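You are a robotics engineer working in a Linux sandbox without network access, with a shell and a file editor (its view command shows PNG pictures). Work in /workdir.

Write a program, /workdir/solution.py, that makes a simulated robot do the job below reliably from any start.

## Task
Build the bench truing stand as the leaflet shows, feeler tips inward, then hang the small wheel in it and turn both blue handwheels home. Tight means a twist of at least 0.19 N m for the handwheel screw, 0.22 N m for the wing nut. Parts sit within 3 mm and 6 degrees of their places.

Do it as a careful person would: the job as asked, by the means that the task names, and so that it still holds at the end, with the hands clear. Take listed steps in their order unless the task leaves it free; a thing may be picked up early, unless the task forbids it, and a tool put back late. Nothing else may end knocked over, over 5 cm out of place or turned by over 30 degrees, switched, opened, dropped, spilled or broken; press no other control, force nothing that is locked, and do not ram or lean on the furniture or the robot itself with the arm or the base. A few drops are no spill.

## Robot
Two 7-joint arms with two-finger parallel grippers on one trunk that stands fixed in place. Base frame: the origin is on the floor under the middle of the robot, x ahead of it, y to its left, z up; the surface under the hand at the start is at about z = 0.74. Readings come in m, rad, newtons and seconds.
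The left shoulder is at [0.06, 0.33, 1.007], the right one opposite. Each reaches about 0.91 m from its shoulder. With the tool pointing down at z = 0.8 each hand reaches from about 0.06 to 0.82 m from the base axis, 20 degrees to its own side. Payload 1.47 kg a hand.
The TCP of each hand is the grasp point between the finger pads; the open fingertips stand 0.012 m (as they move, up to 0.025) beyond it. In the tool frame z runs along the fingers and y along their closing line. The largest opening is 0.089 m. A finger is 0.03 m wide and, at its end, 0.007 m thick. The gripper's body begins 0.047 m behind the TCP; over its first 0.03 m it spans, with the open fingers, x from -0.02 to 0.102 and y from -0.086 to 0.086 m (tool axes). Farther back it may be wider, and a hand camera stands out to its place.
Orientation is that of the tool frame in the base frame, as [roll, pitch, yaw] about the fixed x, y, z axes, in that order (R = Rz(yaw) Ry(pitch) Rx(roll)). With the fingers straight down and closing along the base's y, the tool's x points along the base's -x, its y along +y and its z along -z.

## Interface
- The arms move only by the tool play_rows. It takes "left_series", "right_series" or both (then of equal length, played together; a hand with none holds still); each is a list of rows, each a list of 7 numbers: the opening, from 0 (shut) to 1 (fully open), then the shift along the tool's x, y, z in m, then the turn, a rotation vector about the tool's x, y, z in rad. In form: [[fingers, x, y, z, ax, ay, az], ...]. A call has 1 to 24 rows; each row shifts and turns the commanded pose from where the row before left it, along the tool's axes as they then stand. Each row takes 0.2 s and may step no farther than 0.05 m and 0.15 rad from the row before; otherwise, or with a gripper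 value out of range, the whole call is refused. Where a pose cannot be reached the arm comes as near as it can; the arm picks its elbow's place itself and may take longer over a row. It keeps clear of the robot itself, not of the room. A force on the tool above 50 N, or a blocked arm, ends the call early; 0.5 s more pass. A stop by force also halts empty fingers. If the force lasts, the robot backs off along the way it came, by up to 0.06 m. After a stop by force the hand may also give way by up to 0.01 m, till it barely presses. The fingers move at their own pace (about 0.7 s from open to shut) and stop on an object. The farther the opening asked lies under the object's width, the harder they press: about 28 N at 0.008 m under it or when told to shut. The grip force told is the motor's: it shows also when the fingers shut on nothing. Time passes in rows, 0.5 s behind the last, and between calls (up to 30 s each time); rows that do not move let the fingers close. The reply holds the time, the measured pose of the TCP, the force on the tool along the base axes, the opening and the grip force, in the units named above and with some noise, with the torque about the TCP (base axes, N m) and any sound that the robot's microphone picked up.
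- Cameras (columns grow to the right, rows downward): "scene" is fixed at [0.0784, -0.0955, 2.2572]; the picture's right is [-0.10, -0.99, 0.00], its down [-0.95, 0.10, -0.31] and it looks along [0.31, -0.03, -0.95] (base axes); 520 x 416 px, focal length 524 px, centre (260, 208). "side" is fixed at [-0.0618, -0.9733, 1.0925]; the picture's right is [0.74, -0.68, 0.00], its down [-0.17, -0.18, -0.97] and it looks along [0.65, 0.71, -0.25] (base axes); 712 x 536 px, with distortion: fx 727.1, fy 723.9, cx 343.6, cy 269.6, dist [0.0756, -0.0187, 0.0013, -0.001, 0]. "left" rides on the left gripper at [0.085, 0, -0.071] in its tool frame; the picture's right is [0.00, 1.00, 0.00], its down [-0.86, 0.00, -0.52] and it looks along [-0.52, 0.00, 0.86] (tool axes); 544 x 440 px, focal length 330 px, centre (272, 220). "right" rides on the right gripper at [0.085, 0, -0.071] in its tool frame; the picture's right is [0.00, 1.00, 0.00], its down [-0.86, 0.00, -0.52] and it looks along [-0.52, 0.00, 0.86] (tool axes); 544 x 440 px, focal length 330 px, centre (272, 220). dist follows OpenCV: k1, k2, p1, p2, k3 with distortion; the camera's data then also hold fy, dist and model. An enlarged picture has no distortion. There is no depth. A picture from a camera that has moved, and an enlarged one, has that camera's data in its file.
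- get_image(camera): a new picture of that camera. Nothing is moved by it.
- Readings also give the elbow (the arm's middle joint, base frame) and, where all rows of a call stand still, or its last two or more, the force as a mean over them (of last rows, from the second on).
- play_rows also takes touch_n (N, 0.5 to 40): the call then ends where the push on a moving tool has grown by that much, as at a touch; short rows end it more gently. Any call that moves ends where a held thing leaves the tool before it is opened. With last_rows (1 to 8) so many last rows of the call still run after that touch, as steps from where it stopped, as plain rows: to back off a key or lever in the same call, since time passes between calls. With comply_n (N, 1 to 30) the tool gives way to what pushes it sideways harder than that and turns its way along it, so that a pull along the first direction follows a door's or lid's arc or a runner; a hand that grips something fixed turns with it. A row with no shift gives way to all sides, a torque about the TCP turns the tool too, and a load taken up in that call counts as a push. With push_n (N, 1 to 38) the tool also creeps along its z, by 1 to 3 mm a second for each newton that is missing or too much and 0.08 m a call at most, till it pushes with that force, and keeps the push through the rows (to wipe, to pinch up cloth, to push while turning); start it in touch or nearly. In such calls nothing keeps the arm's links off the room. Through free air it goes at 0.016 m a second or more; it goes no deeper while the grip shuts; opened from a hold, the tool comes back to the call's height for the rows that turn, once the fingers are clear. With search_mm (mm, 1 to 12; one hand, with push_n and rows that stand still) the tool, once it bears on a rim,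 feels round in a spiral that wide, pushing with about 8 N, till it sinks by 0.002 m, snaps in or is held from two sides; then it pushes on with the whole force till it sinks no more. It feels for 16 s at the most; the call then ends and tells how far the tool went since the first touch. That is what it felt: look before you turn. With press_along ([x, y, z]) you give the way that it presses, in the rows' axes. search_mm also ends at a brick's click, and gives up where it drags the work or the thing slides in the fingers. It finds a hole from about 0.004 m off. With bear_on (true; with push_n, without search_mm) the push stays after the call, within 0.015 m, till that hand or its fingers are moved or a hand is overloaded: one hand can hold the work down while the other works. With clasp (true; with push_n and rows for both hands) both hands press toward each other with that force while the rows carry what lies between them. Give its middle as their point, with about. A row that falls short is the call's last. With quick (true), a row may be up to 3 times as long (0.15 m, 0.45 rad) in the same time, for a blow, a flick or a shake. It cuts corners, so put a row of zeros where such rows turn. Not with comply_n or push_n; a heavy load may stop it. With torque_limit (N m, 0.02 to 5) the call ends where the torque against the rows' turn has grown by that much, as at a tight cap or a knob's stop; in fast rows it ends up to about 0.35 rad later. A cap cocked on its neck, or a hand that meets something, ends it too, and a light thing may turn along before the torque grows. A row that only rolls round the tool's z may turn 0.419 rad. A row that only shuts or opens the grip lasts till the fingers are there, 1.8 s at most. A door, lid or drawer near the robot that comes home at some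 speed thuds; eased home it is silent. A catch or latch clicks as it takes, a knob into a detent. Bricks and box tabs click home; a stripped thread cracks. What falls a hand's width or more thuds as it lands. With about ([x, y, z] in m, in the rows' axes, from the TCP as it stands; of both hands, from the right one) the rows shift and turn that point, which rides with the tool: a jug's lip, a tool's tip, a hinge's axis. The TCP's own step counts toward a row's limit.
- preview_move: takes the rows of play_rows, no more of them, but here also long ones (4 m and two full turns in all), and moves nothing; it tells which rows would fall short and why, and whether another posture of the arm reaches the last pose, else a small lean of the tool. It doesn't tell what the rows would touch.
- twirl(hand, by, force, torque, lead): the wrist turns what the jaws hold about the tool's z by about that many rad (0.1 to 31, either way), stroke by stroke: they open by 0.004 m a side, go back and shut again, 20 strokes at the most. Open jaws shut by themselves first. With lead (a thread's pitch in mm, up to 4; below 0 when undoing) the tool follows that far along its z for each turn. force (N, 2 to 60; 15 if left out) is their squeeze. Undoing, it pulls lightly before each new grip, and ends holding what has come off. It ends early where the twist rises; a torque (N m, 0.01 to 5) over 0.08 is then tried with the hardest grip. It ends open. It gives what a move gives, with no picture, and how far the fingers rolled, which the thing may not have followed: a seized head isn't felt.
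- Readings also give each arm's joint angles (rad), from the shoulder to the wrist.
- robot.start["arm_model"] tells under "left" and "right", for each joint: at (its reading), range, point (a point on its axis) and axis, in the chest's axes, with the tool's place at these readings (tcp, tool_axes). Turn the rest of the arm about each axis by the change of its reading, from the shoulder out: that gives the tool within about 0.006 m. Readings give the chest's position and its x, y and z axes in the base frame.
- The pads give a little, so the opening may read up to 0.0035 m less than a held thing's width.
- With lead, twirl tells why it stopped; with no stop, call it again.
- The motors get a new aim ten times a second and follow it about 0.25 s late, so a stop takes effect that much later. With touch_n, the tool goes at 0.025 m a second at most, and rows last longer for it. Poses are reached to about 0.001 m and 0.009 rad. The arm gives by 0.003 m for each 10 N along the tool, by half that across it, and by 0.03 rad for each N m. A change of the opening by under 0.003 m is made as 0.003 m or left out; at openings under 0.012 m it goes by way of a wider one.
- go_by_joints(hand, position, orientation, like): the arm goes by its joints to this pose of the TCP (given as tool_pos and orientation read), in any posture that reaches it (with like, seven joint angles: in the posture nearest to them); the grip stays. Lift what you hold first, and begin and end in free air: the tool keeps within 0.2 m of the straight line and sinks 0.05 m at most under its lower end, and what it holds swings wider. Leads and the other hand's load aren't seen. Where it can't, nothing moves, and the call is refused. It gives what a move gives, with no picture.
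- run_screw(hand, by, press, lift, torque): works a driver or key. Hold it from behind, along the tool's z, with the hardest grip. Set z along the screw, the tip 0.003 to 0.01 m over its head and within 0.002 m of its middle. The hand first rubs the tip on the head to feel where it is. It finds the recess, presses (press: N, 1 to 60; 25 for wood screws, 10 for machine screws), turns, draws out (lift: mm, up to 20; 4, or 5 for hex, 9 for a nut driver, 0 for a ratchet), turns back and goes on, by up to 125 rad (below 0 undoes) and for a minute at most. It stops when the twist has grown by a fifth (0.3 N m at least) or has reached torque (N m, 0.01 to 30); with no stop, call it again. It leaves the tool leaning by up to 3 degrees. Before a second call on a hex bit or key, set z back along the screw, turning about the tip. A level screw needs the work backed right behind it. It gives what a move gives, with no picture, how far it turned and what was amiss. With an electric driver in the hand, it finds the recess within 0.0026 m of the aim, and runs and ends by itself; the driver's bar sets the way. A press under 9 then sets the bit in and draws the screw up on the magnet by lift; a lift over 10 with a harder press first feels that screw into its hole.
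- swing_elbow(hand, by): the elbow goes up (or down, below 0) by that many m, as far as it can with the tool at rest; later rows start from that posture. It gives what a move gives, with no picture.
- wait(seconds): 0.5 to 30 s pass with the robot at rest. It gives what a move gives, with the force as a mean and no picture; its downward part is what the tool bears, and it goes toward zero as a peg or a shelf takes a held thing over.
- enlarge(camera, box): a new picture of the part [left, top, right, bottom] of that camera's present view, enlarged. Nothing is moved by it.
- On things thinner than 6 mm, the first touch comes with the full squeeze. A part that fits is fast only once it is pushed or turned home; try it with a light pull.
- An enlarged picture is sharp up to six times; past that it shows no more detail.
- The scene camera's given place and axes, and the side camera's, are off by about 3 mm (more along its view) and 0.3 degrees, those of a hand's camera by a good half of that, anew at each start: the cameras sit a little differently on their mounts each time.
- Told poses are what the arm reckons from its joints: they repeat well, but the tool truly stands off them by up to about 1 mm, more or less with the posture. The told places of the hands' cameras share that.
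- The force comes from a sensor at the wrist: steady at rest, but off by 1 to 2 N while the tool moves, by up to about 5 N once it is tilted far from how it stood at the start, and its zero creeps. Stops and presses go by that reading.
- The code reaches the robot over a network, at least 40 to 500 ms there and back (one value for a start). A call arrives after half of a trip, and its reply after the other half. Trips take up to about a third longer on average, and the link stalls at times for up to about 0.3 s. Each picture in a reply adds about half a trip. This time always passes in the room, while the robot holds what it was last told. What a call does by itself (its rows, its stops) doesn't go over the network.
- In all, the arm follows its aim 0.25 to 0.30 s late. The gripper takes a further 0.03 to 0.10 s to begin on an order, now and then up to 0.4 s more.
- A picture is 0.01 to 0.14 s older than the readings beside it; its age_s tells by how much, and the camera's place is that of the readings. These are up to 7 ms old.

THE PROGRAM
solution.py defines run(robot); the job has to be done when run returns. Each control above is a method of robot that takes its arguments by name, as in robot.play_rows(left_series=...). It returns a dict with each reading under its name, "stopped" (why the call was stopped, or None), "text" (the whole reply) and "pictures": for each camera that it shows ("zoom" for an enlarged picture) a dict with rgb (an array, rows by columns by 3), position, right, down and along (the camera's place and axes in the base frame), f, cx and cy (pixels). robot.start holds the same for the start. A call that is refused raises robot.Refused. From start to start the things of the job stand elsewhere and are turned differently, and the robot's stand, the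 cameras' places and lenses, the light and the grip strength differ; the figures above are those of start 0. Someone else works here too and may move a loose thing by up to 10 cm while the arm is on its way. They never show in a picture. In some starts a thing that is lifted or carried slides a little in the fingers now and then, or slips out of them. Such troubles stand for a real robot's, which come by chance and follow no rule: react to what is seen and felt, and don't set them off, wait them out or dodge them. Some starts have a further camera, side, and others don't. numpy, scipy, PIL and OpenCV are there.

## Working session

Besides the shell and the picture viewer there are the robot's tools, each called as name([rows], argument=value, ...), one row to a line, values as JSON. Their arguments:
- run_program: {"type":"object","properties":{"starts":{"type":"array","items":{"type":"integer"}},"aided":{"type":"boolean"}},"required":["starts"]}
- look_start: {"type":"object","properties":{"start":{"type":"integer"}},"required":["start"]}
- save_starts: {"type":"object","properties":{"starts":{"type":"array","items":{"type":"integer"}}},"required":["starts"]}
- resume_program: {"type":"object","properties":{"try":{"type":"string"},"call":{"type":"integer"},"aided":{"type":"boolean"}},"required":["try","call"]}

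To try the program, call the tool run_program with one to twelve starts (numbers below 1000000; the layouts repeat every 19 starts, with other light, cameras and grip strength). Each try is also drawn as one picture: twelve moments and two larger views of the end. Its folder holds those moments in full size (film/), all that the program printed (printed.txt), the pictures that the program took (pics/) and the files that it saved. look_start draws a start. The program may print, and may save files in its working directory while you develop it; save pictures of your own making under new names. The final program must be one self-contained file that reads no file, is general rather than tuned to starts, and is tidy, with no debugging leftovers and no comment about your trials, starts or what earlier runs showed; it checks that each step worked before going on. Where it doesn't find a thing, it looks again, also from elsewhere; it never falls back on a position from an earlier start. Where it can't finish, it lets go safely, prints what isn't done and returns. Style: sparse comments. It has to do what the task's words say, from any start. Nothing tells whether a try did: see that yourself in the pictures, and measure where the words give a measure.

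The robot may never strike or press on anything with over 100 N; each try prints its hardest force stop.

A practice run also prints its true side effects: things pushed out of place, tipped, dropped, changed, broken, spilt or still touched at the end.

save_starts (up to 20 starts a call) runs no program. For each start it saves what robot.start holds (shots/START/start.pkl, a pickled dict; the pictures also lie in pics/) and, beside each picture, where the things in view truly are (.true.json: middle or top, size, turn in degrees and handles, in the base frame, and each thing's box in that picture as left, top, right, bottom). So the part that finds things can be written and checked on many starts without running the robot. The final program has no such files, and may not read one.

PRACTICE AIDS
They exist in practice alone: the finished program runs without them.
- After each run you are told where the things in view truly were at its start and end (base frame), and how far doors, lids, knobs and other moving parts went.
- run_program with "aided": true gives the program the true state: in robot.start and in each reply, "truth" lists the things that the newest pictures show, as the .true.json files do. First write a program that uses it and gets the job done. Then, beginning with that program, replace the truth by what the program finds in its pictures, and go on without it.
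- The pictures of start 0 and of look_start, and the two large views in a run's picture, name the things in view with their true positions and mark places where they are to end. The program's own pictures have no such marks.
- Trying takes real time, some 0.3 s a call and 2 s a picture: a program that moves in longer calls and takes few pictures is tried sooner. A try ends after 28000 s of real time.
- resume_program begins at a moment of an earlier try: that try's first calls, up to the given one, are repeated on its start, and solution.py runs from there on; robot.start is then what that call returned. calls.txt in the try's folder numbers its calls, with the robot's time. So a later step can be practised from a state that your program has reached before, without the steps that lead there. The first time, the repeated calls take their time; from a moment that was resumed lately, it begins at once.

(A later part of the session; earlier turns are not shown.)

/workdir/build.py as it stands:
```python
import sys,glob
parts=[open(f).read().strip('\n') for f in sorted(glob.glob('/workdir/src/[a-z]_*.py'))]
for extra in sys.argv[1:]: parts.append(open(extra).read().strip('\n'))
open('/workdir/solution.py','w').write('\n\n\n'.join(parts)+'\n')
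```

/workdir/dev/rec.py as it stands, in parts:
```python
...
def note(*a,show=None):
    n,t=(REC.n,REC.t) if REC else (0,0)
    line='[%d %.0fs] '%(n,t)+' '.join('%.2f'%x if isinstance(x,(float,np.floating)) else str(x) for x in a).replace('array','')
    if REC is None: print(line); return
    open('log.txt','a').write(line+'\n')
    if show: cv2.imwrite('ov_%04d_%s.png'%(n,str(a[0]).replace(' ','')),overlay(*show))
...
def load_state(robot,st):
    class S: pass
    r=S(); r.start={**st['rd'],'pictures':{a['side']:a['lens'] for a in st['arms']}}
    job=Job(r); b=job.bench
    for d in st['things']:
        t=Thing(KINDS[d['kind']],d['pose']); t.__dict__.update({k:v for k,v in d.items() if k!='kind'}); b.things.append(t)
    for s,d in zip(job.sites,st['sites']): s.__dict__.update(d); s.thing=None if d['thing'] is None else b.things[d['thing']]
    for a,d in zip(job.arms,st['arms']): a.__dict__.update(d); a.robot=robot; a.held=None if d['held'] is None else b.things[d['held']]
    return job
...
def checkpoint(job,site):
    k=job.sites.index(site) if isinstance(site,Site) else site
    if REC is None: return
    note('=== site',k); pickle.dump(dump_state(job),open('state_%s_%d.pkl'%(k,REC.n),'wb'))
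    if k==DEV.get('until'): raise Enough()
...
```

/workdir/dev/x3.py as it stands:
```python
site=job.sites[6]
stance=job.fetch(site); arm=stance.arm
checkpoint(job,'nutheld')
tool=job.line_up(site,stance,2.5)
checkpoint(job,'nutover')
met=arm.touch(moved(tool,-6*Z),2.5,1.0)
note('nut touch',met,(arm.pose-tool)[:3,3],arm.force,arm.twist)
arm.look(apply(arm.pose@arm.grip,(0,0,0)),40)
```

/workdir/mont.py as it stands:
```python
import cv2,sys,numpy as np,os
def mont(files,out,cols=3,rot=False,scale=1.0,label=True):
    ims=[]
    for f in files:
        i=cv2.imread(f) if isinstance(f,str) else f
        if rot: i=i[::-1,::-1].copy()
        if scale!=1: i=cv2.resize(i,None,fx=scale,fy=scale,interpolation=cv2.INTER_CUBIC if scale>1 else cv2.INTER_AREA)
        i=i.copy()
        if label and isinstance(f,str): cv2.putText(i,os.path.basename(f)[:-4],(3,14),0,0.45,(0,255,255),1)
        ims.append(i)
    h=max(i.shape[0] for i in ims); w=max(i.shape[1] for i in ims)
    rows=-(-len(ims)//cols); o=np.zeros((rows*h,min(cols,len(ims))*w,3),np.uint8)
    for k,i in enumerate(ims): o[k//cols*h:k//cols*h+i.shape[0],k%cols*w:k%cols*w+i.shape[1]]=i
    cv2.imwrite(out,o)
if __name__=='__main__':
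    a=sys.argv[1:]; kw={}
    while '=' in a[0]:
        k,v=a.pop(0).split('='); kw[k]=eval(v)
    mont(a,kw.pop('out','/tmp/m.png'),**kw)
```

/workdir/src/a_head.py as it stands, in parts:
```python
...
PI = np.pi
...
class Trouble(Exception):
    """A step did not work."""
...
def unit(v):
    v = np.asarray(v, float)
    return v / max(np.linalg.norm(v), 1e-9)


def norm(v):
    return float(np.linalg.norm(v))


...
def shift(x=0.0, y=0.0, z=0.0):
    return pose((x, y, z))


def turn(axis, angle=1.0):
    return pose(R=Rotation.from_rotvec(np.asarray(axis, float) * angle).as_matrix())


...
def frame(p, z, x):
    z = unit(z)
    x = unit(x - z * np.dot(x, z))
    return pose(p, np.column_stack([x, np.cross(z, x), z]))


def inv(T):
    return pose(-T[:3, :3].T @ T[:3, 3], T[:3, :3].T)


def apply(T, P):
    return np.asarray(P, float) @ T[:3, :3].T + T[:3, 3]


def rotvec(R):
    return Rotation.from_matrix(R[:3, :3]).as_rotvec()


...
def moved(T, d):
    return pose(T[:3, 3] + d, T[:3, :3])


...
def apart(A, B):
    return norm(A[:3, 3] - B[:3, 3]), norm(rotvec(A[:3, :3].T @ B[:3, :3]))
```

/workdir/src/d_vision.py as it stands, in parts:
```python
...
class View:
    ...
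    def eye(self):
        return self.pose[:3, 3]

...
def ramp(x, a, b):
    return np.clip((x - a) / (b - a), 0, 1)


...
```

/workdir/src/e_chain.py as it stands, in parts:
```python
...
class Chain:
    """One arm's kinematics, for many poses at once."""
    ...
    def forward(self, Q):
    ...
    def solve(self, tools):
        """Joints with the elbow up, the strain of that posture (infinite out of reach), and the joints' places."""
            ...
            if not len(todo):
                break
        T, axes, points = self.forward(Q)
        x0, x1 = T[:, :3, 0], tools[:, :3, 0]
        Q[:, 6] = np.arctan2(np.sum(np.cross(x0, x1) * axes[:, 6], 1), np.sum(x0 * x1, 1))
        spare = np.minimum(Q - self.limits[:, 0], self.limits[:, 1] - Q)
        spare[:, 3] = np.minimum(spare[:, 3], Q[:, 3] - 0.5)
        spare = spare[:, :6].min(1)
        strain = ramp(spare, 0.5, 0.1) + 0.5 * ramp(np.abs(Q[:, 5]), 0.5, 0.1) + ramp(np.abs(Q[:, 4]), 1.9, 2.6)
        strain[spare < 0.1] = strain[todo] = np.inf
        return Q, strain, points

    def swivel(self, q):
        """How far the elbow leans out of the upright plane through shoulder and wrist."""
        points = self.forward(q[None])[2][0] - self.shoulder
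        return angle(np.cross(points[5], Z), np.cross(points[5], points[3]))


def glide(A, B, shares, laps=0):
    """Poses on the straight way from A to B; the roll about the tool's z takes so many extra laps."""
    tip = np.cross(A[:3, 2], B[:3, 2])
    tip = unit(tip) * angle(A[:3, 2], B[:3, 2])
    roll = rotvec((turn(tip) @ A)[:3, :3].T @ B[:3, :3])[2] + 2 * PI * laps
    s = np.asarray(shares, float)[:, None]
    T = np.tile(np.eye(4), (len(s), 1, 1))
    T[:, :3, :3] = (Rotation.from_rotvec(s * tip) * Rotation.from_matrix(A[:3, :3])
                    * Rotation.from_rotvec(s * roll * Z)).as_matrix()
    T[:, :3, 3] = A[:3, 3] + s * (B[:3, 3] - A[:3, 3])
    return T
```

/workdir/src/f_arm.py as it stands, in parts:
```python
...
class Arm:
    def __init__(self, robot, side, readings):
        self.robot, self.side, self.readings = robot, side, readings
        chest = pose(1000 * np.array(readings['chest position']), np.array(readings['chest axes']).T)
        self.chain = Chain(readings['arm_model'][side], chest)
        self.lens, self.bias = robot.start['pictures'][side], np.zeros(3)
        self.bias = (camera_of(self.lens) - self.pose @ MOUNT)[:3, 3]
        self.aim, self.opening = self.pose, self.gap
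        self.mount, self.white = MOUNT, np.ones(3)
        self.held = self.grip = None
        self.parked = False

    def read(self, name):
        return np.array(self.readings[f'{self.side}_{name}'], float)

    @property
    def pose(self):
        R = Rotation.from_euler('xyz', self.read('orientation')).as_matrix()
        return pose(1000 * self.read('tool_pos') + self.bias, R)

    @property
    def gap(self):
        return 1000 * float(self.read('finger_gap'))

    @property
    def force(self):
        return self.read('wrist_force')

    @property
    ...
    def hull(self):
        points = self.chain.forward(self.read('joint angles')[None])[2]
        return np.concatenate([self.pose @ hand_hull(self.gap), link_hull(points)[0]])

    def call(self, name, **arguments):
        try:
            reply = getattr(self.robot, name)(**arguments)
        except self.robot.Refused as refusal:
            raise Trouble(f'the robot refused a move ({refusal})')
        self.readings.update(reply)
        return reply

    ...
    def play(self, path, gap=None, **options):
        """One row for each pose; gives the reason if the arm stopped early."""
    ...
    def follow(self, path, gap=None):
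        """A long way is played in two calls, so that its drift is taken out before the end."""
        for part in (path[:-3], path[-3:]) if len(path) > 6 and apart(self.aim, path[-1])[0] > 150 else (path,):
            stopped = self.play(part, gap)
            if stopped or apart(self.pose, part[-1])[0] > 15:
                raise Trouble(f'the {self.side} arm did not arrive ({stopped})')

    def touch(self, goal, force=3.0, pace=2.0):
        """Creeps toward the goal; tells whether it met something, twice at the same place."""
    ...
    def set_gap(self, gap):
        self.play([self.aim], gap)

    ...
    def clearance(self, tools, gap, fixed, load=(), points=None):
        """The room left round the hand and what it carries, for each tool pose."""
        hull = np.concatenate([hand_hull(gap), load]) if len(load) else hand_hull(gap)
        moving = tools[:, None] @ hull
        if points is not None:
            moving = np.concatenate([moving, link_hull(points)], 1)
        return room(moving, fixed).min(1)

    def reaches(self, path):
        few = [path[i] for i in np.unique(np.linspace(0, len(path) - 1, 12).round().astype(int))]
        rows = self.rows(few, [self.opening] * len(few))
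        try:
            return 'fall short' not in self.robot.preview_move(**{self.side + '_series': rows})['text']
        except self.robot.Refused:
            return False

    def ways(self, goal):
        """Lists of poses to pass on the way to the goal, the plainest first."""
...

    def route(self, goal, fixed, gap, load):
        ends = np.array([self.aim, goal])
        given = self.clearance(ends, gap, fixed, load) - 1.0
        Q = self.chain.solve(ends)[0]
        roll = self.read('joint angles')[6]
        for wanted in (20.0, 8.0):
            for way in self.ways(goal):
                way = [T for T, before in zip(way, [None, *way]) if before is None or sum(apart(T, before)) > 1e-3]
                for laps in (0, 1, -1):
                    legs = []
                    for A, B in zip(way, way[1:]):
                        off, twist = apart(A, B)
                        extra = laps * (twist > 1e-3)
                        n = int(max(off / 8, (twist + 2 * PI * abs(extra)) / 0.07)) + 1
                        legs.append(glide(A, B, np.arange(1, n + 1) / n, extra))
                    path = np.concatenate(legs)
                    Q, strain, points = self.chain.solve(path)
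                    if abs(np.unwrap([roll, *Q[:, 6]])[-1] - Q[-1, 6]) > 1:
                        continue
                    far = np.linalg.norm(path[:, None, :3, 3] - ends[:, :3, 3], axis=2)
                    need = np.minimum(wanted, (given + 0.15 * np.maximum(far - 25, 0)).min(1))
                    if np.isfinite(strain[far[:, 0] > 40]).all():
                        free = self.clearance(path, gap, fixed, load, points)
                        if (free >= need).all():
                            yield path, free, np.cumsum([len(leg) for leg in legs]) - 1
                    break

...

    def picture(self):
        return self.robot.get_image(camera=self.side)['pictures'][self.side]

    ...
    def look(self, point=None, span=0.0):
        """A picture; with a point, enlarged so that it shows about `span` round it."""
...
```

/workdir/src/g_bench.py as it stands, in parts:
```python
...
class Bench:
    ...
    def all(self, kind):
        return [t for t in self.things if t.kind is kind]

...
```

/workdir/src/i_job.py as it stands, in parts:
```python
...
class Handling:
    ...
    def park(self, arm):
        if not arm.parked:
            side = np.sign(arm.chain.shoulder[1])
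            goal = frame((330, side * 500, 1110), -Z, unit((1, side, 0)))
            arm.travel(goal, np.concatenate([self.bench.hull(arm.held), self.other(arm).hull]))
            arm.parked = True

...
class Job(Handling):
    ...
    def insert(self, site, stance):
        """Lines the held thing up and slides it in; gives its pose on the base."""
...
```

```bash
cd /workdir && cat > /tmp/k.py <<'E'
exec(open('/workdir/dev/lib.py').read())
LOG,D=pickle.load(open(glob.glob('/workdir/runs/013*/ik.pkl')[0],'rb'))
C=Chain.__new__(Chain); C.__dict__.update(D); print(len(LOG),C.limits.T,C.at)
def jac(q):
    T,ax,pt=C.forward(q[None]); T,ax,pt=T[0],ax[0],pt[0]
    return T,np.c_[np.cross(ax,T[:3,3]-pt)/300,ax].T
def track(q,T0,rows,W):
    off=inv(T0)@jac(q)[0]
    for A,B in zip([T0,*rows],rows):
        for G in glide(A,B,[.25,.5,.75,1]):
            for _ in range(2):
                T,J=jac(q); G2=G@off; e=np.r_[(G2-T)[:3,3]/300,rotvec(G2[:3,:3]@T[:3,:3].T)]
                q=q+W*(J.T@np.linalg.solve((J*W)@J.T+1e-5*np.eye(6),e))
    return q
for q0,T0,rows,q1,T1,dt in LOG[:60]:
    q=track(q0,T0,rows,np.ones(7)); n=np.linalg.svd(jac(q1)[1])[2][-1]; n*=np.sign(n[2])
    print(q1,'%.3f'%((q1-q)@n),'%.3f'%norm(q1-q),n,'%.1f'%dt)
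E
python3 /tmp/k.py
```

```text
68 [[-3.05 -2.02 -3.05 -0.05 -3.05 -1.66 -3.05]
 [ 3.05  2.06  3.05  3.16  3.05  3.11  3.05]] [ 1.55 -0.62 -1.12  2.06 -0.56  1.41 -2.53]
[ 1.38 -0.55 -1.13  1.99 -0.38  1.46 -2.13] 0.021 0.025 [-0.49  0.53  0.17  0.04  0.48 -0.2  -0.43] 2.1
[ 1.28 -0.42 -1.24  1.87 -0.2   1.57 -1.74] -0.011 0.016 [-0.48  0.56  0.13  0.02  0.47 -0.11 -0.45] 1.7
[ 1.4  -0.24 -1.59  1.71 -0.01  1.72 -1.37] -0.012 0.029 [-0.06 -0.6   0.44 -0.   -0.47  0.    0.47] 1.7
[ 1.71 -0.38 -1.93  1.48 -0.07  1.93 -0.75] 0.029 0.032 [-0.38 -0.38  0.7  -0.01 -0.32  0.03  0.34] 1.8
[ 1.86 -0.47 -2.1   1.31 -0.08  2.06 -0.4 ] -0.025 0.026 [-0.4  -0.31  0.74 -0.01 -0.3   0.03  0.32] 1.3
[ 1.83  0.04 -1.91  1.73  0.03  1.92  0.12] 0.125 0.126 [-0.73  0.08  0.68 -0.    0.05  0.   -0.07] 2.7
[ 1.96  0.07 -1.83  1.76  0.01  1.94  0.46] -0.112 0.113 [-0.74  0.18  0.62 -0.    0.11  0.   -0.16] 1.3
[ 2.08 -0.31 -1.79  1.61 -0.26  2.02  0.02] -0.012 0.016 [-0.32 -0.46  0.66 -0.03 -0.29  0.12  0.39] 2.7
[ 2.21 -0.58 -1.74  1.42 -0.5   2.17 -0.53] 0.023 0.024 [-0.13 -0.51  0.61 -0.06 -0.35  0.24  0.41] 1.9
[ 2.31 -0.75 -1.7   1.23 -0.68  2.31 -1.05] 0.011 0.018 [-0.06 -0.47  0.63 -0.08 -0.39  0.29  0.37] 1.6
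[ 2.61 -0.87 -1.87  1.19 -0.85  2.71 -1.25] 0.014 0.015 [-0.14 -0.43  0.66 -0.11 -0.23  0.33  0.43] 1.9
[ 2.64 -0.87 -1.91  1.23 -0.85  2.75 -1.29] -0.035 0.038 [-0.16 -0.43  0.65 -0.11 -0.18  0.33  0.46] 1.7
[ 2.5  -0.79 -1.91  1.17 -0.24  2.38 -0.88] -0.005 0.008 [-0.2  -0.42  0.69 -0.04 -0.29  0.11  0.46] 1.9
[ 1.9  -0.56 -1.6   1.74  0.21  1.65 -0.85] 0.008 0.016 [-0.04 -0.6   0.41  0.03 -0.49 -0.12  0.46] 1.7
[ 1.44 -0.64 -1.14  2.24  0.52  0.95 -0.92] 0.011 0.012 [-0.36  0.49  0.16 -0.06  0.59  0.25 -0.43] 1.6
[ 0.84 -0.7  -0.71  2.3  -0.02  1.08 -0.79] 0.031 0.032 [-0.57  0.32  0.36  0.    0.51 -0.01 -0.43] 2.7
[ 0.49 -0.8  -0.52  2.4  -0.56  1.08 -0.82] 0.006 0.007 [-0.62  0.24  0.37  0.05  0.47 -0.25 -0.38] 1.7
[ 0.37 -0.81 -0.5   2.47 -0.81  1.02 -0.81] -0.020 0.023 [-0.63  0.23  0.37  0.06  0.44 -0.35 -0.32] 1.1
[ 0.56 -0.09 -0.45  1.78 -0.21  1.61 -0.78] 0.036 0.037 [-0.73  0.03  0.68  0.    0.06 -0.01 -0.06] 1.9
[ 0.46  0.43 -0.45  1.17  0.15  2.08 -0.78] 0.015 0.016 [-0.52 -0.11  0.78  0.01 -0.24 -0.04  0.21] 2.1
[ 0.54  0.13 -0.34  1.64  0.53  1.66 -0.7 ] 0.037 0.038 [-0.67 -0.03  0.73  0.01 -0.08 -0.05  0.06] 1.7
[ 0.6   0.21 -0.44  1.54  0.68  1.68 -0.12] -0.094 0.094 [-0.63 -0.07  0.75  0.02 -0.14 -0.09  0.09] 2.0
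[ 0.59  0.24 -0.44  1.5   0.74  1.68  0.11] 0.011 0.012 [-0.62 -0.08  0.75  0.02 -0.17 -0.11  0.1 ] 1.1
[ 0.73  0.14 -0.46  1.52  0.32  1.71  0.74] 0.019 0.021 [-0.66 -0.05  0.74  0.01 -0.09 -0.03  0.08] 1.9
[ 0.78  0.09 -0.45  1.55  0.15  1.72  1.  ] 0.008 0.010 [-0.68 -0.03  0.73  0.   -0.06 -0.01  0.05] 1.1
[ 0.7   0.38 -0.34  1.27  0.39  1.77  0.53] 0.020 0.021 [-0.55 -0.08  0.77  0.02 -0.25 -0.08  0.16] 2.0
[ 0.68  0.45 -0.31  1.18  0.43  1.79  0.44] 0.005 0.011 [-0.52 -0.08  0.77  0.02 -0.3  -0.1   0.17] 1.1
[ 0.59  0.17 -0.33  1.5   0.03  1.81 -0.22] 0.039 0.040 [-0.65 -0.04  0.74  0.   -0.1  -0.    0.1 ] 2.7
[ 0.47 -0.04 -0.39  1.76 -0.38  1.71 -0.88] 0.038 0.039 [-0.72  0.01  0.7   0.    0.02 -0.01 -0.02] 1.7
[ 0.49 -0.13 -0.56  1.9  -0.64  1.57 -1.24] -0.131 0.131 [-0.73  0.06  0.66  0.01  0.09 -0.06 -0.07] 1.3
[ 0.46  0.09 -0.55  1.65 -0.43  1.79 -0.7 ] 0.024 0.024 [-0.68 -0.04  0.73 -0.01 -0.06  0.03  0.05] 2.7
[ 0.42  0.33 -0.6   1.38 -0.24  2.03 -0.15] 0.019 0.021 [-0.58 -0.12  0.76 -0.01 -0.18  0.05  0.19] 1.7
[ 0.4   0.6  -0.75  1.08 -0.01  2.32  0.37] -0.048 0.049 [-0.41 -0.22  0.78 -0.   -0.26  0.    0.33] 1.8
[ 0.36  0.7  -0.8   0.95  0.07  2.44  0.59] 0.004 0.017 [-0.34 -0.23  0.78  0.01 -0.28 -0.03  0.37] 1.1
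[-0.03  0.81 -0.61  0.67  0.4   2.58  0.29] 0.017 0.028 [-0.26 -0.16  0.8   0.07 -0.39 -0.12  0.31] 1.9
[-0.24  0.89 -0.47  0.54  0.61  2.61  0.18] 0.009 0.016 [-0.19 -0.13  0.79  0.12 -0.49 -0.16  0.21] 1.3
[ 0.    0.19 -0.69  1.59  0.5   1.91 -0.28] -0.068 0.069 [-0.63 -0.1   0.75  0.02 -0.12 -0.07  0.11] 2.1
[-0.04 -0.24 -0.72  2.03  0.49  1.48 -0.54] 0.003 0.007 [-0.73  0.16  0.61 -0.02  0.18  0.1  -0.16] 1.7
[ 0.1  -0.12 -0.38  1.85  0.27  1.8   0.11] 0.020 0.021 [-0.73  0.04  0.67 -0.01  0.06  0.02 -0.07] 2.0
[ 0.3   0.33 -0.17  1.37  0.3   2.27  0.65] 0.019 0.021 [-0.6  -0.04  0.77  0.02 -0.11 -0.06  0.19] 1.7
[ 0.37  0.61 -0.12  1.03  0.4   2.52  0.89] 0.004 0.009 [-0.47 -0.04  0.79  0.04 -0.19 -0.11  0.31] 1.2
[ 0.44  0.16 -0.19  1.49  0.06  1.97  0.91] 0.005 0.014 [-0.66 -0.02  0.74  0.   -0.08 -0.01  0.09] 1.9
[ 0.46 -0.31 -0.24  2.04 -0.21  1.31  1.13] -0.065 0.066 [-0.74  0.05  0.61  0.01  0.21 -0.04 -0.18] 1.7
[ 0.31 -0.58 -0.27  2.45 -0.4   0.68  1.29] 0.019 0.022 [-0.6   0.08  0.5   0.04  0.49 -0.13 -0.36] 1.5
[ 0.64 -0.56 -0.73  2.18 -0.11  1.18  0.45] -0.014 0.018 [-0.63  0.3   0.42  0.01  0.45 -0.05 -0.38] 1.9
[ 1.11 -0.42 -1.36  1.81  0.08  1.71 -0.26] -0.001 0.012 [ 0.32 -0.64  0.08  0.01 -0.47 -0.05  0.51] 1.9
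[ 1.62 -0.81 -1.74  1.45 -0.02  2.2  -0.55] -0.001 0.012 [-0.13 -0.54  0.58 -0.   -0.3   0.01  0.52] 1.7
[ 1.67 -0.89 -1.76  1.38 -0.02  2.29 -0.59] 0.005 0.011 [-0.13 -0.53  0.59 -0.   -0.27  0.01  0.54] 1.8
[ 0.86 -0.59 -1.07  2.    0.03  1.64 -0.44] 0.044 0.046 [-0.52  0.53  0.18 -0.    0.42  0.02 -0.48] 2.7
[ 0.42 -0.87 -0.39  2.5  -0.17  1.04  0.17] 0.028 0.028 [-0.59  0.18  0.39  0.02  0.52 -0.08 -0.44] 1.8
[ 0.3  -0.93 -0.14  2.65 -0.26  0.84  0.46] 0.007 0.009 [-0.54  0.05  0.4   0.03  0.57 -0.11 -0.45] 1.3
[ 0.59 -0.81 -0.67  2.49  0.1   0.82  0.24] -0.020 0.024 [-0.48  0.28  0.35 -0.01  0.6   0.04 -0.46] 1.9
[ 0.87 -0.72 -1.03  2.3   0.33  0.98  0.12] 0.020 0.022 [-0.4   0.46  0.21 -0.04  0.59  0.16 -0.46] 1.3
[ 0.81 -0.45 -0.83  2.04 -0.01  1.41  0.3 ] -0.010 0.012 [-0.67  0.32  0.44  0.    0.37 -0.   -0.34] 1.9
[ 0.85 -0.16 -0.68  1.85 -0.29  1.8   0.3 ] 0.033 0.034 [-0.74  0.1   0.65  0.01  0.1  -0.04 -0.12] 1.7
[ 0.9   0.04 -0.6   1.84 -0.5   2.03  0.26] 0.020 0.020 [-0.7  -0.02  0.71 -0.   -0.01  0.01  0.02] 1.5
[ 0.98 -0.07 -0.47  1.83 -0.46  1.76 -0.03] 0.036 0.036 [-0.72  0.02  0.69  0.    0.04 -0.02 -0.04] 1.9
[ 1.05 -0.13 -0.38  1.91 -0.53  1.36 -0.33] 0.036 0.037 [-0.73  0.04  0.67  0.01  0.09 -0.05 -0.07] 1.8
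[ 1.06 -0.14 -0.38  1.94 -0.56  1.26 -0.38] 0.005 0.010 [-0.73  0.04  0.67  0.01  0.1  -0.05 -0.07] 0.9
[ 1.06 -0.18 -0.47  1.9  -0.34  1.44  0.07] -0.091 0.092 [-0.74  0.07  0.65  0.01  0.13 -0.05 -0.11] 1.9
```

```bash
cd /workdir && python3 - <<'E'
p='src/e_chain.py'; s=open(p).read()
s=s.replace('''        strain = ramp(spare, 0.5, 0.1) + 0.5 * ramp(np.abs(Q[:, 5]), 0.5, 0.1) + ramp(np.abs(Q[:, 4]), 1.9, 2.6)
''','''        strain = (ramp(spare, 0.5, 0.1) + 2 * ramp(np.abs(Q[:, 0]), 1.3, 2) + 2 * ramp(np.abs(Q[:, 2]), 0.1, 0.5)
                  + 2 * ramp(np.abs(Q[:, 4]), 1.5, 2.3) + 1.5 * ramp(Q[:, 5], 0.45, 0))
''')
old=s[s.index("    def swivel"):s.index("def glide")]
new='''    def track(self, q, path):
        """The joints along the path if each step moves them as little as it can; None where that fails."""
        Q = []
        for goal in path:
            for _ in range(4):
                T, axes, points = (a[0] for a in self.forward(q[None]))
                error = np.r_[(goal - T)[:3, 3] / 300, rotvec(goal[:3, :3] @ T[:3, :3].T)]
                J = np.c_[np.cross(axes, T[:3, 3] - points) / 300, axes]
                step = J @ np.linalg.solve(J.T @ J + 2e-4 * np.eye(6), error)
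                q = q + step / max(1, norm(step) / 0.3)
                if norm(step) < 0.2:
                    break
            if norm(step) > 0.2 or np.any((q < self.limits[:, 0] - 0.02) | (q > self.limits[:, 1] + 0.02)):
                return None
            Q.append(q)
        return np.array(Q)


'''
s=s.replace(old,new)
open(p,'w').write(s)

p='src/f_arm.py'; s=open(p).read()
old=s[s.index("    def route(self"):s.index("    def picture(self")]
new='''    def route(self, goal, fixed, gap, strict):
        """Free paths to the goal; if `strict`, only those that leave the arm in its usual posture."""
        ends, load = np.array([self.aim, goal]), self.grip @ self.held.kind.hull if self.held else ()
        given, usual = self.clearance(ends, gap, fixed, load) - 1.0, self.chain.solve(ends)[0][1]
        for wanted, way in itertools.product((20.0, 8.0), list(self.ways(goal))):
            way = [T for T, before in zip(way, [None, *way]) if before is None or sum(apart(T, before)) > 1e-3]
            for laps in (0, 1, -1) if apart(*ends)[1] > 1e-3 else (0,):
                legs = []
                for A, B in zip(way, way[1:]):
                    off, twist = apart(A, B)
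                    extra = laps * (twist > 1e-3)
                    n = int(max(off / 8, (twist + 2 * PI * abs(extra)) / 0.07)) + 1
                    legs.append(glide(A, B, np.arange(1, n + 1) / n, extra))
                path = np.concatenate(legs)
                Q, strain, _ = self.chain.solve(path[::-3][::-1])
                if strict and abs(np.unwrap([self.joints[6], *Q[:, 6]])[-1] - usual[6]) > 2:
                    continue
                far = np.linalg.norm(path[:, None, :3, 3] - ends[:, :3, 3], axis=2)
                need = np.minimum(wanted, (given + 0.15 * np.maximum(far - 25, 0)).min(1))
                if (self.clearance(path, gap, fixed, load) >= need).all():
                    Q = self.chain.track(self.joints, path)
                    if Q is not None and not (strict and np.abs(Q[-1] - usual)[[2, 4, 6]].max() > 1.5):
                        free = self.clearance(path, gap, fixed, load, self.chain.forward(Q)[2])
                        if (free >= need).all():
                            yield path, free, np.cumsum([len(leg) for leg in legs]) - 1
                break

    def pass_to(self, goal, fixed, gap, strict):
        """Goes round the fixed boxes to the goal, slower where they are near; tells whether it found a way."""
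        for path, free, corners in itertools.islice(self.route(goal, fixed, max(gap, self.gap), strict), 6):
            pace = np.clip(12 + free, 14, 36 if self.held else 44)
            rows, last = [], self.aim
            for i, T in enumerate(path[:-1]):
                off, twist = apart(last, path[i + 1])
                if off > pace[i] or twist > 0.14 or i in corners:
                    rows.append(T)
                    last = T
            if self.reaches([*rows, goal]):
                self.follow([*rows, goal], gap)
                return True
        return False

    def unwind(self, fixed):
        """Withdraws in any posture, and there goes back to the usual one."""
        for back, up in itertools.product((0, 60), (40, 100)):
            high = pose(self.berth[:3, 3] + (back, 0, up), self.aim[:3, :3])
            if max(apart(self.aim, high)) < 1 or self.pass_to(high, fixed, self.opening, False):
                self.call('go_by_joints', hand=self.side, position=(self.berth[:3, 3] / 1000).tolist(),
                          orientation=Rotation.from_matrix(self.berth[:3, :3]).as_euler('xyz').tolist(),
                          like=self.chain.solve(self.berth[None])[0][0].tolist())
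                self.aim = self.pose
                return

    def travel(self, goal, fixed, gap=None):
        if max(apart(self.aim, goal)) < 0.01:
            return
        gap = self.opening if gap is None else gap
        if abs(self.joints[2]) > 0.45:
            self.call('swing_elbow', hand=self.side, by=0.3)
            note('elbow', self.joints)
        if not self.pass_to(goal, fixed, gap, True):
            note('unwind', self.joints)
            self.unwind(fixed)
            if not self.pass_to(goal, fixed, gap, True) and not self.pass_to(goal, fixed, gap, False):
                raise Trouble(f'the {self.side} arm finds no free way')

'''
s=s.replace(old,new)
s=s.replace('''    @property
    def force(self):''','''    @property
    def joints(self):
        return self.read('joint angles')

    @property
    def force(self):''')
s=s.replace("self.chain.forward(self.read('joint angles')[None])[2]","self.chain.forward(self.joints[None])[2]")
s=s.replace('''        self.held = self.grip = None
''','''        self.held = self.grip = None
        outward = np.sign(self.chain.shoulder[1])
        self.berth = frame((330, 500 * outward, 1110), -Z, (1, outward, 0))
''')
open(p,'w').write(s)
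p='src/a_head.py'; s=open(p).read()
s=s.replace("    x = unit(x - z * np.dot(x, z))","    x = unit(np.asarray(x) - z * np.dot(x, z))")
open(p,'w').write(s)
p='src/i_job.py'; s=open(p).read()
s=s.replace('''            side = np.sign(arm.chain.shoulder[1])
            goal = frame((330, side * 500, 1110), -Z, unit((1, side, 0)))
            arm.travel(goal,''','''            arm.travel(arm.berth,''')
open(p,'w').write(s)
p='dev/rec.py'; s=open(p).read()
s=s.replace("    for a,d in zip(job.arms,st['arms']): a.__dict__.update(d)","    for a,d in zip(job.arms,st['arms']): a.__dict__.update(d)")
open(p,'w').write(s)
E
echo '{"state":"011_start11/state_6_172.pkl","script":"x3.py"}' > dev/conf.json && python3 build.py dev/rec.py && python3 -c "import solution"
```

```text
(no output)
```

resume_program(try="011_start11", call=172)

```text
start 11: the program ran to its end; ended at 328 s after 44 calls; force stops 0; side effects: ts wing1 is still touched; picture: runs/014_start11/film.png
truly, at the start (base frame, m): stand base middle [0.449, 0.017, 0.762], turned -92.0 degrees; stand upright middle [0.549, -0.217, 0.823], turned -4.0 degrees; stand upright middle [0.5, 0.27, 0.823], turned 21.0 degrees; stud washer middle [0.586, -0.332, 0.759], turned -86.0 degrees; stud washer middle [0.531, -0.336, 0.759], turned -86.0 degrees; stud washer middle [0.476, -0.339, 0.759], turned -86.0 degrees; gauge bar middle [0.318, -0.402, 0.751], turned -1.0 degrees; rim feeler middle [0.416, -0.399, 0.785], turned 4.0 degrees; rim feeler middle [0.412, -0.343, 0.785], turned 4.0 degrees; small spoked wheel middle [0.555, 0.456, 0.858], turned -148.0 degrees; wing nut middle [0.528, -0.471, 0.748], turned -157.0 degrees; wing nut middle [0.443, -0.225, 0.748], turned 179.0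 degrees; wing nut middle [0.651, -0.252, 0.748], turned -116.0 degrees; handwheel screw middle [0.307, -0.238, 0.773], turned -169.0 degrees; handwheel screw middle [0.327, 0.291, 0.773], turned 14.0 degrees; wing nut board middle [0.503, -0.365, 0.754], turned -86.0 degrees
truly, at the end (base frame, m): stand base middle [0.449, 0.017, 0.762], turned -92.0 degrees; stand upright middle [0.505, -0.095, 0.849], turned -100.0 degrees; stand upright middle [0.514, 0.124, 0.849], turned 96.0 degrees; stud washer middle [0.369, 0.019, 0.773], turned -42.0 degrees; stud washer middle [0.515, 0.164, 0.773], turned -61.0 degrees; stud washer middle [0.504, -0.135, 0.773], turned -31.0 degrees; gauge bar middle [0.408, 0.018, 0.777], turned -92.0 degrees; rim feeler middle [0.416, -0.399, 0.785], turned 4.0 degrees; rim feeler middle [0.412, -0.343, 0.785], turned 4.0 degrees; small spoked wheel middle [0.555, 0.456, 0.858], turned -148.0 degrees; wing nut middle [0.528, -0.471, 0.748], turned -157.0 degrees; wing nut middle [0.516, 0.164, 0.795], turned 138.0 degrees; wing nut middle [0.651, -0.252, 0.748], turned -116.0 degrees; handwheel screw middle [0.307, -0.238, 0.773], turned -169.0 degrees; handwheel screw middle [0.327, 0.291, 0.773], turned 14.0 degrees; leaflet middle [0.686, 0.048, 0.873], turned -88.0 degrees
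```

```bash
cd /workdir && ./lg 014 320; ls runs/014*/ runs/014*/pics | tail -22
```

```text
[172 0s] resumed 267.10 267.30
[172 0s] plan wing nut right 3 False
[173 270s] elbow [ 0.25  0.19  0.59  2.22 -0.12  0.76 -1.65]
[177 275s] relocate wing nut 0.57 [ 0.18 -0.02  0.02] [ 0.02 -0.4   0.01]
[185 284s] gripped wing nut 40.10 21.3 [-0.04 -0.22 -1.19] [-0.2 -0.1 -0.2]
[190 293s] held 0.67 [-0.67 -0.14  1.05] [ 0.04 -0.82  0.1 ]
[192 296s] set down False [-0.5   0.23 -0.46] [ 1.8 -0.4 -0.2]
[195 299s] relocate wing nut 0.11 [-0.02  0.68  0.02] [0.02 0.   2.23]
[195 299s] plan wing nut right 0 True
[196 301s] elbow [ 1.12  1.01  0.26  1.2  -1.26  1.64  2.29]
[200 308s] relocate wing nut 0.61 [ 0.82 -0.4  -0.  ] [-0.01  0.    0.58]
[206 316s] gripped wing nut 4.10 21.7 [ 0.32 -0.19  0.6 ] [-0.4  0.1  0. ]
[207 318s] === site nutheld
[208 319s] elbow [ 0.83  0.72  0.13  1.41 -0.11  1.02 -0.09]
[211 322s] held 0.27 [-0.35 -0.15 -0.13] [ 0.17 -0.05 -0.15]
[211 322s] stand 0.40 [ 0.48 -1.03 -0.66] [ 0. -0.  0.]
[211 322s] aim [ 0.89 -1.71 -1.33]
[213 325s] === site nutover
[215 328s] nut touch True [-0.79  0.71  0.03] [-1.1  0.7  0.5] -0.00
pics
printed.txt
shots.pkl
solution.py
state_nutheld_207.pkl
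state_nutover_213.pkl

runs/014_start11/pics:
205_zoom.json
205_zoom.png
210_zoom.json
210_zoom.png
224_zoom.json
224_zoom.png
230_zoom.json
230_zoom.png
235_zoom.json
235_zoom.png
247_zoom.json
247_zoom.png
252_zoom.json
252_zoom.png
```

```bash
cd /workdir && cat mont.py; cat > mm <<'E'
#!/usr/bin/env python3
import sys,glob,cv2
sys.path.insert(0,'/workdir')
from mont import mont
a=sys.argv[1:]; cols=int(a[0]); sc=float(a[1]); fs=[f for g in a[2:] for f in sorted(glob.glob('/workdir/runs/'+g))]
print([f.split('/')[-1] for f in fs]); mont([cv2.imread(f) for f in fs],'/tmp/m.png',cols=cols,scale=sc)
E
chmod +x mm; ./mm 3 0.8 '014*/ov_019*' '014*/ov_02*' '014*/pics/252*.png' '014*/pics/247*.png'
```

```text
import cv2,sys,numpy as np,os
def mont(files,out,cols=3,rot=False,scale=1.0,label=True):
    ims=[]
    for f in files:
        i=cv2.imread(f) if isinstance(f,str) else f
        if rot: i=i[::-1,::-1].copy()
        if scale!=1: i=cv2.resize(i,None,fx=scale,fy=scale,interpolation=cv2.INTER_CUBIC if scale>1 else cv2.INTER_AREA)
        i=i.copy()
        if label and isinstance(f,str): cv2.putText(i,os.path.basename(f)[:-4],(3,14),0,0.45,(0,255,255),1)
        ims.append(i)
    h=max(i.shape[0] for i in ims); w=max(i.shape[1] for i in ims)
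    rows=-(-len(ims)//cols); o=np.zeros((rows*h,min(cols,len(ims))*w,3),np.uint8)
    for k,i in enumerate(ims): o[k//cols*h:k//cols*h+i.shape[0],k%cols*w:k%cols*w+i.shape[1]]=i
    cv2.imwrite(out,o)
if __name__=='__main__':
    a=sys.argv[1:]; kw={}
    while '=' in a[0]:
        k,v=a.pop(0).split('='); kw[k]=eval(v)
    mont(a,kw.pop('out','/tmp/m.png'),**kw)
['ov_0192_setdown.png', 'ov_0195_relocate.png', 'ov_0200_relocate.png', 'ov_0211_aim.png', '252_zoom.png', '247_zoom.png']
```

View /tmp/m.png

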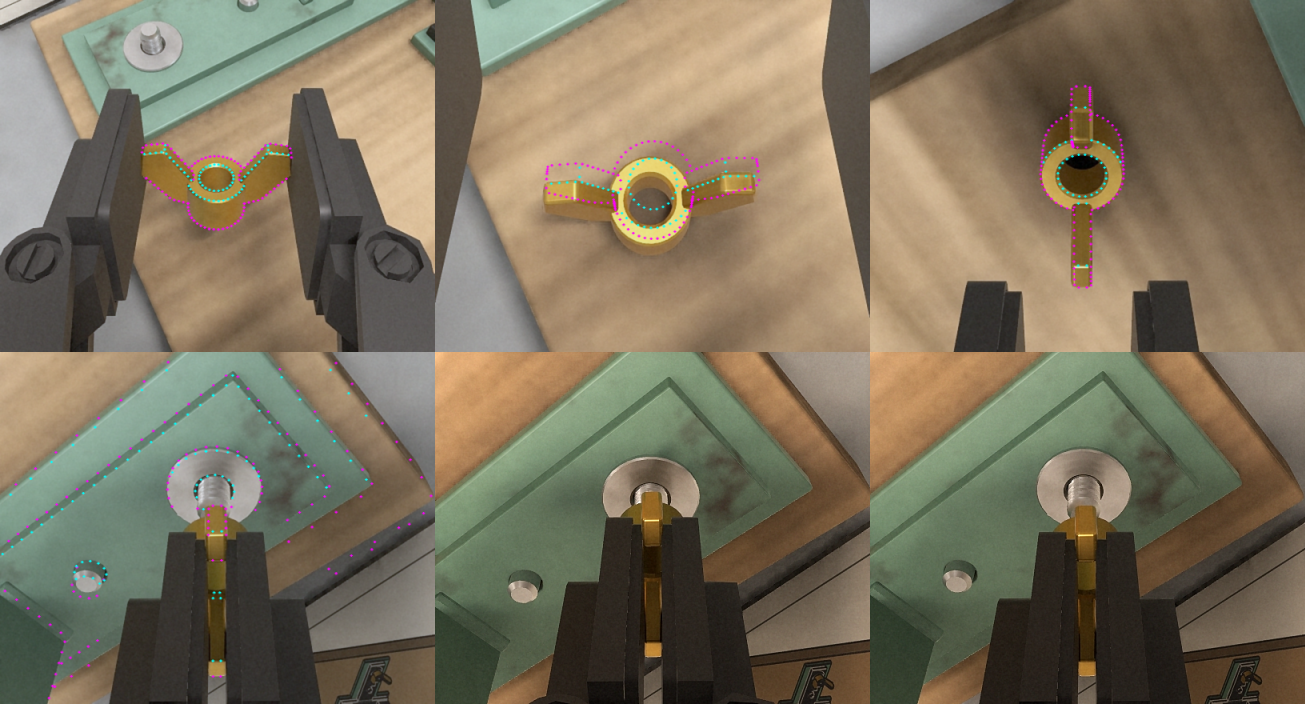

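```bash
cd /workdir && cat > dev/x3.py <<'E'
arm=[a for a in job.arms if a.held][0]
tool=moved(arm.aim,-2.5*Z)
met=arm.touch(moved(tool,-6*Z),2.5,1.0)
def st(w): note(w,(arm.pose-tool)[:3,3],'roll %.2f'%rotvec(inv(tool)@arm.pose)[2],arm.force,'tw %.3f'%arm.twist,'gap %.1f'%arm.gap,'J7 %.2f'%arm.joints[6],(arm.readings['stopped'] or '')[:60])
st('touch')
for k in range(4):
    arm.play([arm.aim@turn(Z,PI/4*i/4) for i in range(1,5)],push_n=4); st('q%d'%k)
arm.touch(moved(arm.aim,2.0*Z),2.0,0.5); st('pull')
arm.look(apply(arm.pose@arm.grip,(0,0,0)),40)
checkpoint(job,'started')
E
echo '{"state":"014_start11/state_nutover_213.pkl","script":"x3.py"}' > dev/conf.json && python3 build.py dev/rec.py && python3 -c "import solution"
```

```text
(no output)
```

resume_program(try="014_start11", call=213)

```text
start 11: the program ran to its end; ended at 337 s after 9 calls; force stops 0; side effects: ts wing1 is still touched; picture: runs/015_start11/film.png
truly, at the start (base frame, m): stand base middle [0.449, 0.017, 0.762], turned -92.0 degrees; stand upright middle [0.549, -0.217, 0.823], turned -4.0 degrees; stand upright middle [0.5, 0.27, 0.823], turned 21.0 degrees; stud washer middle [0.586, -0.332, 0.759], turned -86.0 degrees; stud washer middle [0.531, -0.336, 0.759], turned -86.0 degrees; stud washer middle [0.476, -0.339, 0.759], turned -86.0 degrees; gauge bar middle [0.318, -0.402, 0.751], turned -1.0 degrees; rim feeler middle [0.416, -0.399, 0.785], turned 4.0 degrees; rim feeler middle [0.412, -0.343, 0.785], turned 4.0 degrees; small spoked wheel middle [0.555, 0.456, 0.858], turned -148.0 degrees; wing nut middle [0.528, -0.471, 0.748], turned -157.0 degrees; wing nut middle [0.443, -0.225, 0.748], turned 179.0 degrees; wing nut middle [0.651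, -0.252, 0.748], turned -116.0 degrees; handwheel screw middle [0.307, -0.238, 0.773], turned -169.0 degrees; handwheel screw middle [0.327, 0.291, 0.773], turned 14.0 degrees; wing nut board middle [0.503, -0.365, 0.754], turned -86.0 degrees
truly, at the end (base frame, m): stand base middle [0.449, 0.016, 0.762], turned -92.0 degrees; stand upright middle [0.506, -0.095, 0.849], turned -100.0 degrees; stand upright middle [0.514, 0.124, 0.849], turned 96.0 degrees; stud washer middle [0.369, 0.019, 0.773], turned -42.0 degrees; stud washer middle [0.515, 0.164, 0.773], turned -61.0 degrees; stud washer middle [0.504, -0.135, 0.773], turned -31.0 degrees; gauge bar middle [0.408, 0.018, 0.777], turned -92.0 degrees; rim feeler middle [0.416, -0.399, 0.785], turned 4.0 degrees; rim feeler middle [0.412, -0.343, 0.785], turned 4.0 degrees; small spoked wheel middle [0.555, 0.456, 0.858], turned -148.0 degrees; wing nut middle [0.528, -0.471, 0.748], turned -157.0 degrees; wing nut middle [0.515, 0.164, 0.792], turned -42.0 degrees; wing nut middle [0.651, -0.252, 0.748], turned -116.0 degrees; handwheel screw middle [0.307, -0.238, 0.773], turned -169.0 degrees; handwheel screw middle [0.327, 0.291, 0.773], turned 14.0 degrees; leaflet middle [0.686, 0.048, 0.873], turned -88.0 degrees
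```

```bash
cd /workdir && ./lg 015 320; cat runs/015*/printed.txt | cut -c1-300 | tail -5
```

```text
[213 0s] resumed 324.60 324.60
[215 328s] touch [-0.79  0.91  0.23] roll 0.00 [-1.3  0.7  0.2] tw 0.020 gap 4.1 J7 -1.42 stopped in row 4 (right hand): the force on the tool changed
[216 329s] q0 [-1.39  1.21 -2.57] roll 0.79 [-2.1  2.9 -0.3] tw 0.040 gap 4.1 J7 -0.69 
[217 331s] q1 [-0.99  1.21 -2.67] roll 1.57 [-1.7  1.8  3.4] tw 0.050 gap 4.1 J7 0.03 
[218 332s] q2 [-0.69  1.01 -2.97] roll 2.36 [-3.3  0.4  3.6] tw 0.040 gap 4.1 J7 0.76 
[219 334s] q3 [-0.79  0.61 -3.07] roll -3.14 [-3.3  0.   2.6] tw 0.040 gap 4.1 J7 1.49 
[221 337s] pull [-0.79  0.61 -3.07] roll 3.14 [-1.4  0.8 -0.4] tw 0.000 gap 4.1 J7 1.48 stopped in row 4 (right hand): the force on the tool changed
[222 337s] === site started
```

```bash
cd /workdir && cat > dev/x3.py <<'E'
arm=[a for a in job.arms if a.held][0]
tool=arm.pose@turn(Z,-PI); T0=tool
def st(w): note(w,(arm.pose-T0)[:3,3],'roll %.2f'%rotvec(inv(T0)@arm.pose)[2],arm.force,'tw %.3f'%arm.twist,'gap %.1f'%arm.gap,'J7 %.2f'%arm.joints[6],(arm.readings['stopped'] or '')[:70])
at=PI
for k in range(30):
    up=shift(z=-11)
    back=[tool@up@turn(Z,a) for a in np.linspace(at,0,9)[1:]]
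    here=tool@turn(Z,at)
    path=[arm.aim,here@shift(z=-6),here@up,here@up,*back,back[-1],tool@shift(z=-5),tool,tool,tool]
    arm.play(path,[14]*(len(path)-1)+[0])
    f0=arm.force; t0=arm.twist
    if k%4==0: st('grip')
    rows=[tool@turn(Z,a)@shift(z=1.25*a/2/PI) for a in np.linspace(0,PI,13)[1:]]
    s=arm.play(rows,torque_limit=0.12); st('turn%d'%k)
    if s: break
    tool=tool@shift(z=0.625); tool=moved(tool,0.05*arm.force*(1,1,0))
    if k==13: checkpoint(job,'k13')
checkpoint(job,'snug')
arm.look(apply(arm.pose@arm.grip,(0,0,0)),40)
for k in range(8):
    s=arm.play([arm.aim@turn(Z,0.02*i) for i in (1,2,3)]); st('more')
    if arm.twist>0.4: break
arm.set_gap(14); st('open')
E
echo '{"state":"015_start11/state_started_222.pkl","script":"x3.py"}' > dev/conf.json && python3 build.py dev/rec.py && python3 -c "import solution"
```

```text
(no output)
```

resume_program(try="015_start11", call=222)

```text
start 11: the program ran to its end; ended at 410 s after 18 calls; force stops 0; side effects: ts wing1 is still touched; picture: runs/016_start11/film.png
truly, at the start (base frame, m): stand base middle [0.449, 0.017, 0.762], turned -92.0 degrees; stand upright middle [0.549, -0.217, 0.823], turned -4.0 degrees; stand upright middle [0.5, 0.27, 0.823], turned 21.0 degrees; stud washer middle [0.586, -0.332, 0.759], turned -86.0 degrees; stud washer middle [0.531, -0.336, 0.759], turned -86.0 degrees; stud washer middle [0.476, -0.339, 0.759], turned -86.0 degrees; gauge bar middle [0.318, -0.402, 0.751], turned -1.0 degrees; rim feeler middle [0.416, -0.399, 0.785], turned 4.0 degrees; rim feeler middle [0.412, -0.343, 0.785], turned 4.0 degrees; small spoked wheel middle [0.555, 0.456, 0.858], turned -148.0 degrees; wing nut middle [0.528, -0.471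, 0.748], turned -157.0 degrees; wing nut middle [0.443, -0.225, 0.748], turned 179.0 degrees; wing nut middle [0.651, -0.252, 0.748], turned -116.0 degrees; handwheel screw middle [0.307, -0.238, 0.773], turned -169.0 degrees; handwheel screw middle [0.327, 0.291, 0.773], turned 14.0 degrees; wing nut board middle [0.503, -0.365, 0.754], turned -86.0 degrees
truly, at the end (base frame, m): stand base middle [0.449, 0.016, 0.762], turned -92.0 degrees; stand upright middle [0.505, -0.095, 0.849], turned -99.0 degrees; stand upright middle [0.514, 0.124, 0.849], turned 94.0 degrees; stud washer middle [0.369, 0.019, 0.773], turned -42.0 degrees; stud washer middle [0.515, 0.164, 0.773], turned -61.0 degrees; stud washer middle [0.504, -0.135, 0.773], turned -31.0 degrees; gauge bar middle [0.408, 0.018, 0.777], turned -92.0 degrees; rim feeler middle [0.416, -0.399, 0.785], turned 4.0 degrees; rim feeler middle [0.412, -0.343, 0.785], turned 4.0 degrees; small spoked wheel middle [0.555, 0.456, 0.858], turned -148.0 degrees; wing nut middle [0.528, -0.471, 0.748], turned -157.0 degrees; wing nut middle [0.515, 0.164, 0.787], turned -42.0 degrees; wing nut middle [0.651, -0.252, 0.748], turned -116.0 degrees; handwheel screw middle [0.307, -0.238, 0.773], turned -169.0 degrees; handwheel screw middle [0.327, 0.291, 0.773], turned 14.0 degrees; leaflet middle [0.686, 0.048, 0.873], turned -88.0 degrees
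FAILED <run_path>.Trouble: the robot refused a move (row 1 steps farther than a row can; nothing moved)
```

```bash
cd /workdir && ./lg 016 200; cat runs/016*/printed.txt | cut -c1-300 | tail -5
```

```text
[222 0s] resumed 336.80 337.00
[223 342s] grip [ 0.7 -0.8  0. ] roll 0.00 [-0.5  0.2 -0.2] tw 0.020 gap 4.1 J7 -1.41 
[224 345s] turn0 [-1.3  1.  -0.5] roll -3.14 [-4.4  1.1  0. ] tw 0.040 gap 4.1 J7 1.49 
[226 354s] turn1 [-1.1  0.8 -2. ] roll -3.14 [-4.7  1.8  0.1] tw 0.041 gap 4.1 J7 1.50 
[228 362s] turn2 [-0.9  1.  -2.8] roll 3.14 [-3.5  1.2  1.4] tw 0.040 gap 4.1 J7 1.50 
[230 371s] turn3 [-1.   0.7 -4. ] roll -3.14 [-1.6  1.3 -0.2] tw -0.020 gap 4.1 J7 1.51 
[231 375s] grip [-0.6  0.3 -2.9] roll -0.00 [ 1.3  1.7 -0.4] tw -0.000 gap 4.1 J7 -1.41 
[232 380s] turn4 [-0.3  0.2 -3.4] roll -3.13 [-0.2  0.1  2.1] tw 0.021 gap 4.1 J7 1.50 
[234 388s] turn5 [-0.7  0.4 -4.3] roll -3.14 [2.5 2.  0. ] tw 0.039 gap 4.1 J7 1.49 
[236 397s] turn6 [ 0.   0.1 -5.4] roll 3.14 [ 1.2 -1.1  1.5] tw 0.039 gap 4.1 J7 1.50 
[238 405s] turn7 [-0.2 -0.1 -6.8] roll -3.14 [ 1.6 -0.9  2. ] tw 0.030 gap 4.1 J7 1.49 
[239 410s] grip [-1.   0.5 -7.1] roll 0.00 [ 0.9  1.8 -0.4] tw 0.030 gap 4.1 J7 -1.42 
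[240 410s] Traceback (most recent call last):
  File "solution.py", line 925, in call
  File "solution.py", line 1648, in g
Refused: row 1 steps farther than a row can; nothing moved
During handling of the above exception, another exception occurred:
Traceback (most recent call last):
  File "solution.py", line 1702, in run
  File "<string>", line 14, in <module>
  File "solution.py", line 941, in play
  File "solution.py", line 927, in call
<run_path>.Trouble: the robot refused a move (row 1 steps farther than a row can; nothing moved)
FAILED <run_path>.Trouble: the robot refused a move (row 1 steps farther than a row can; nothing moved)
```

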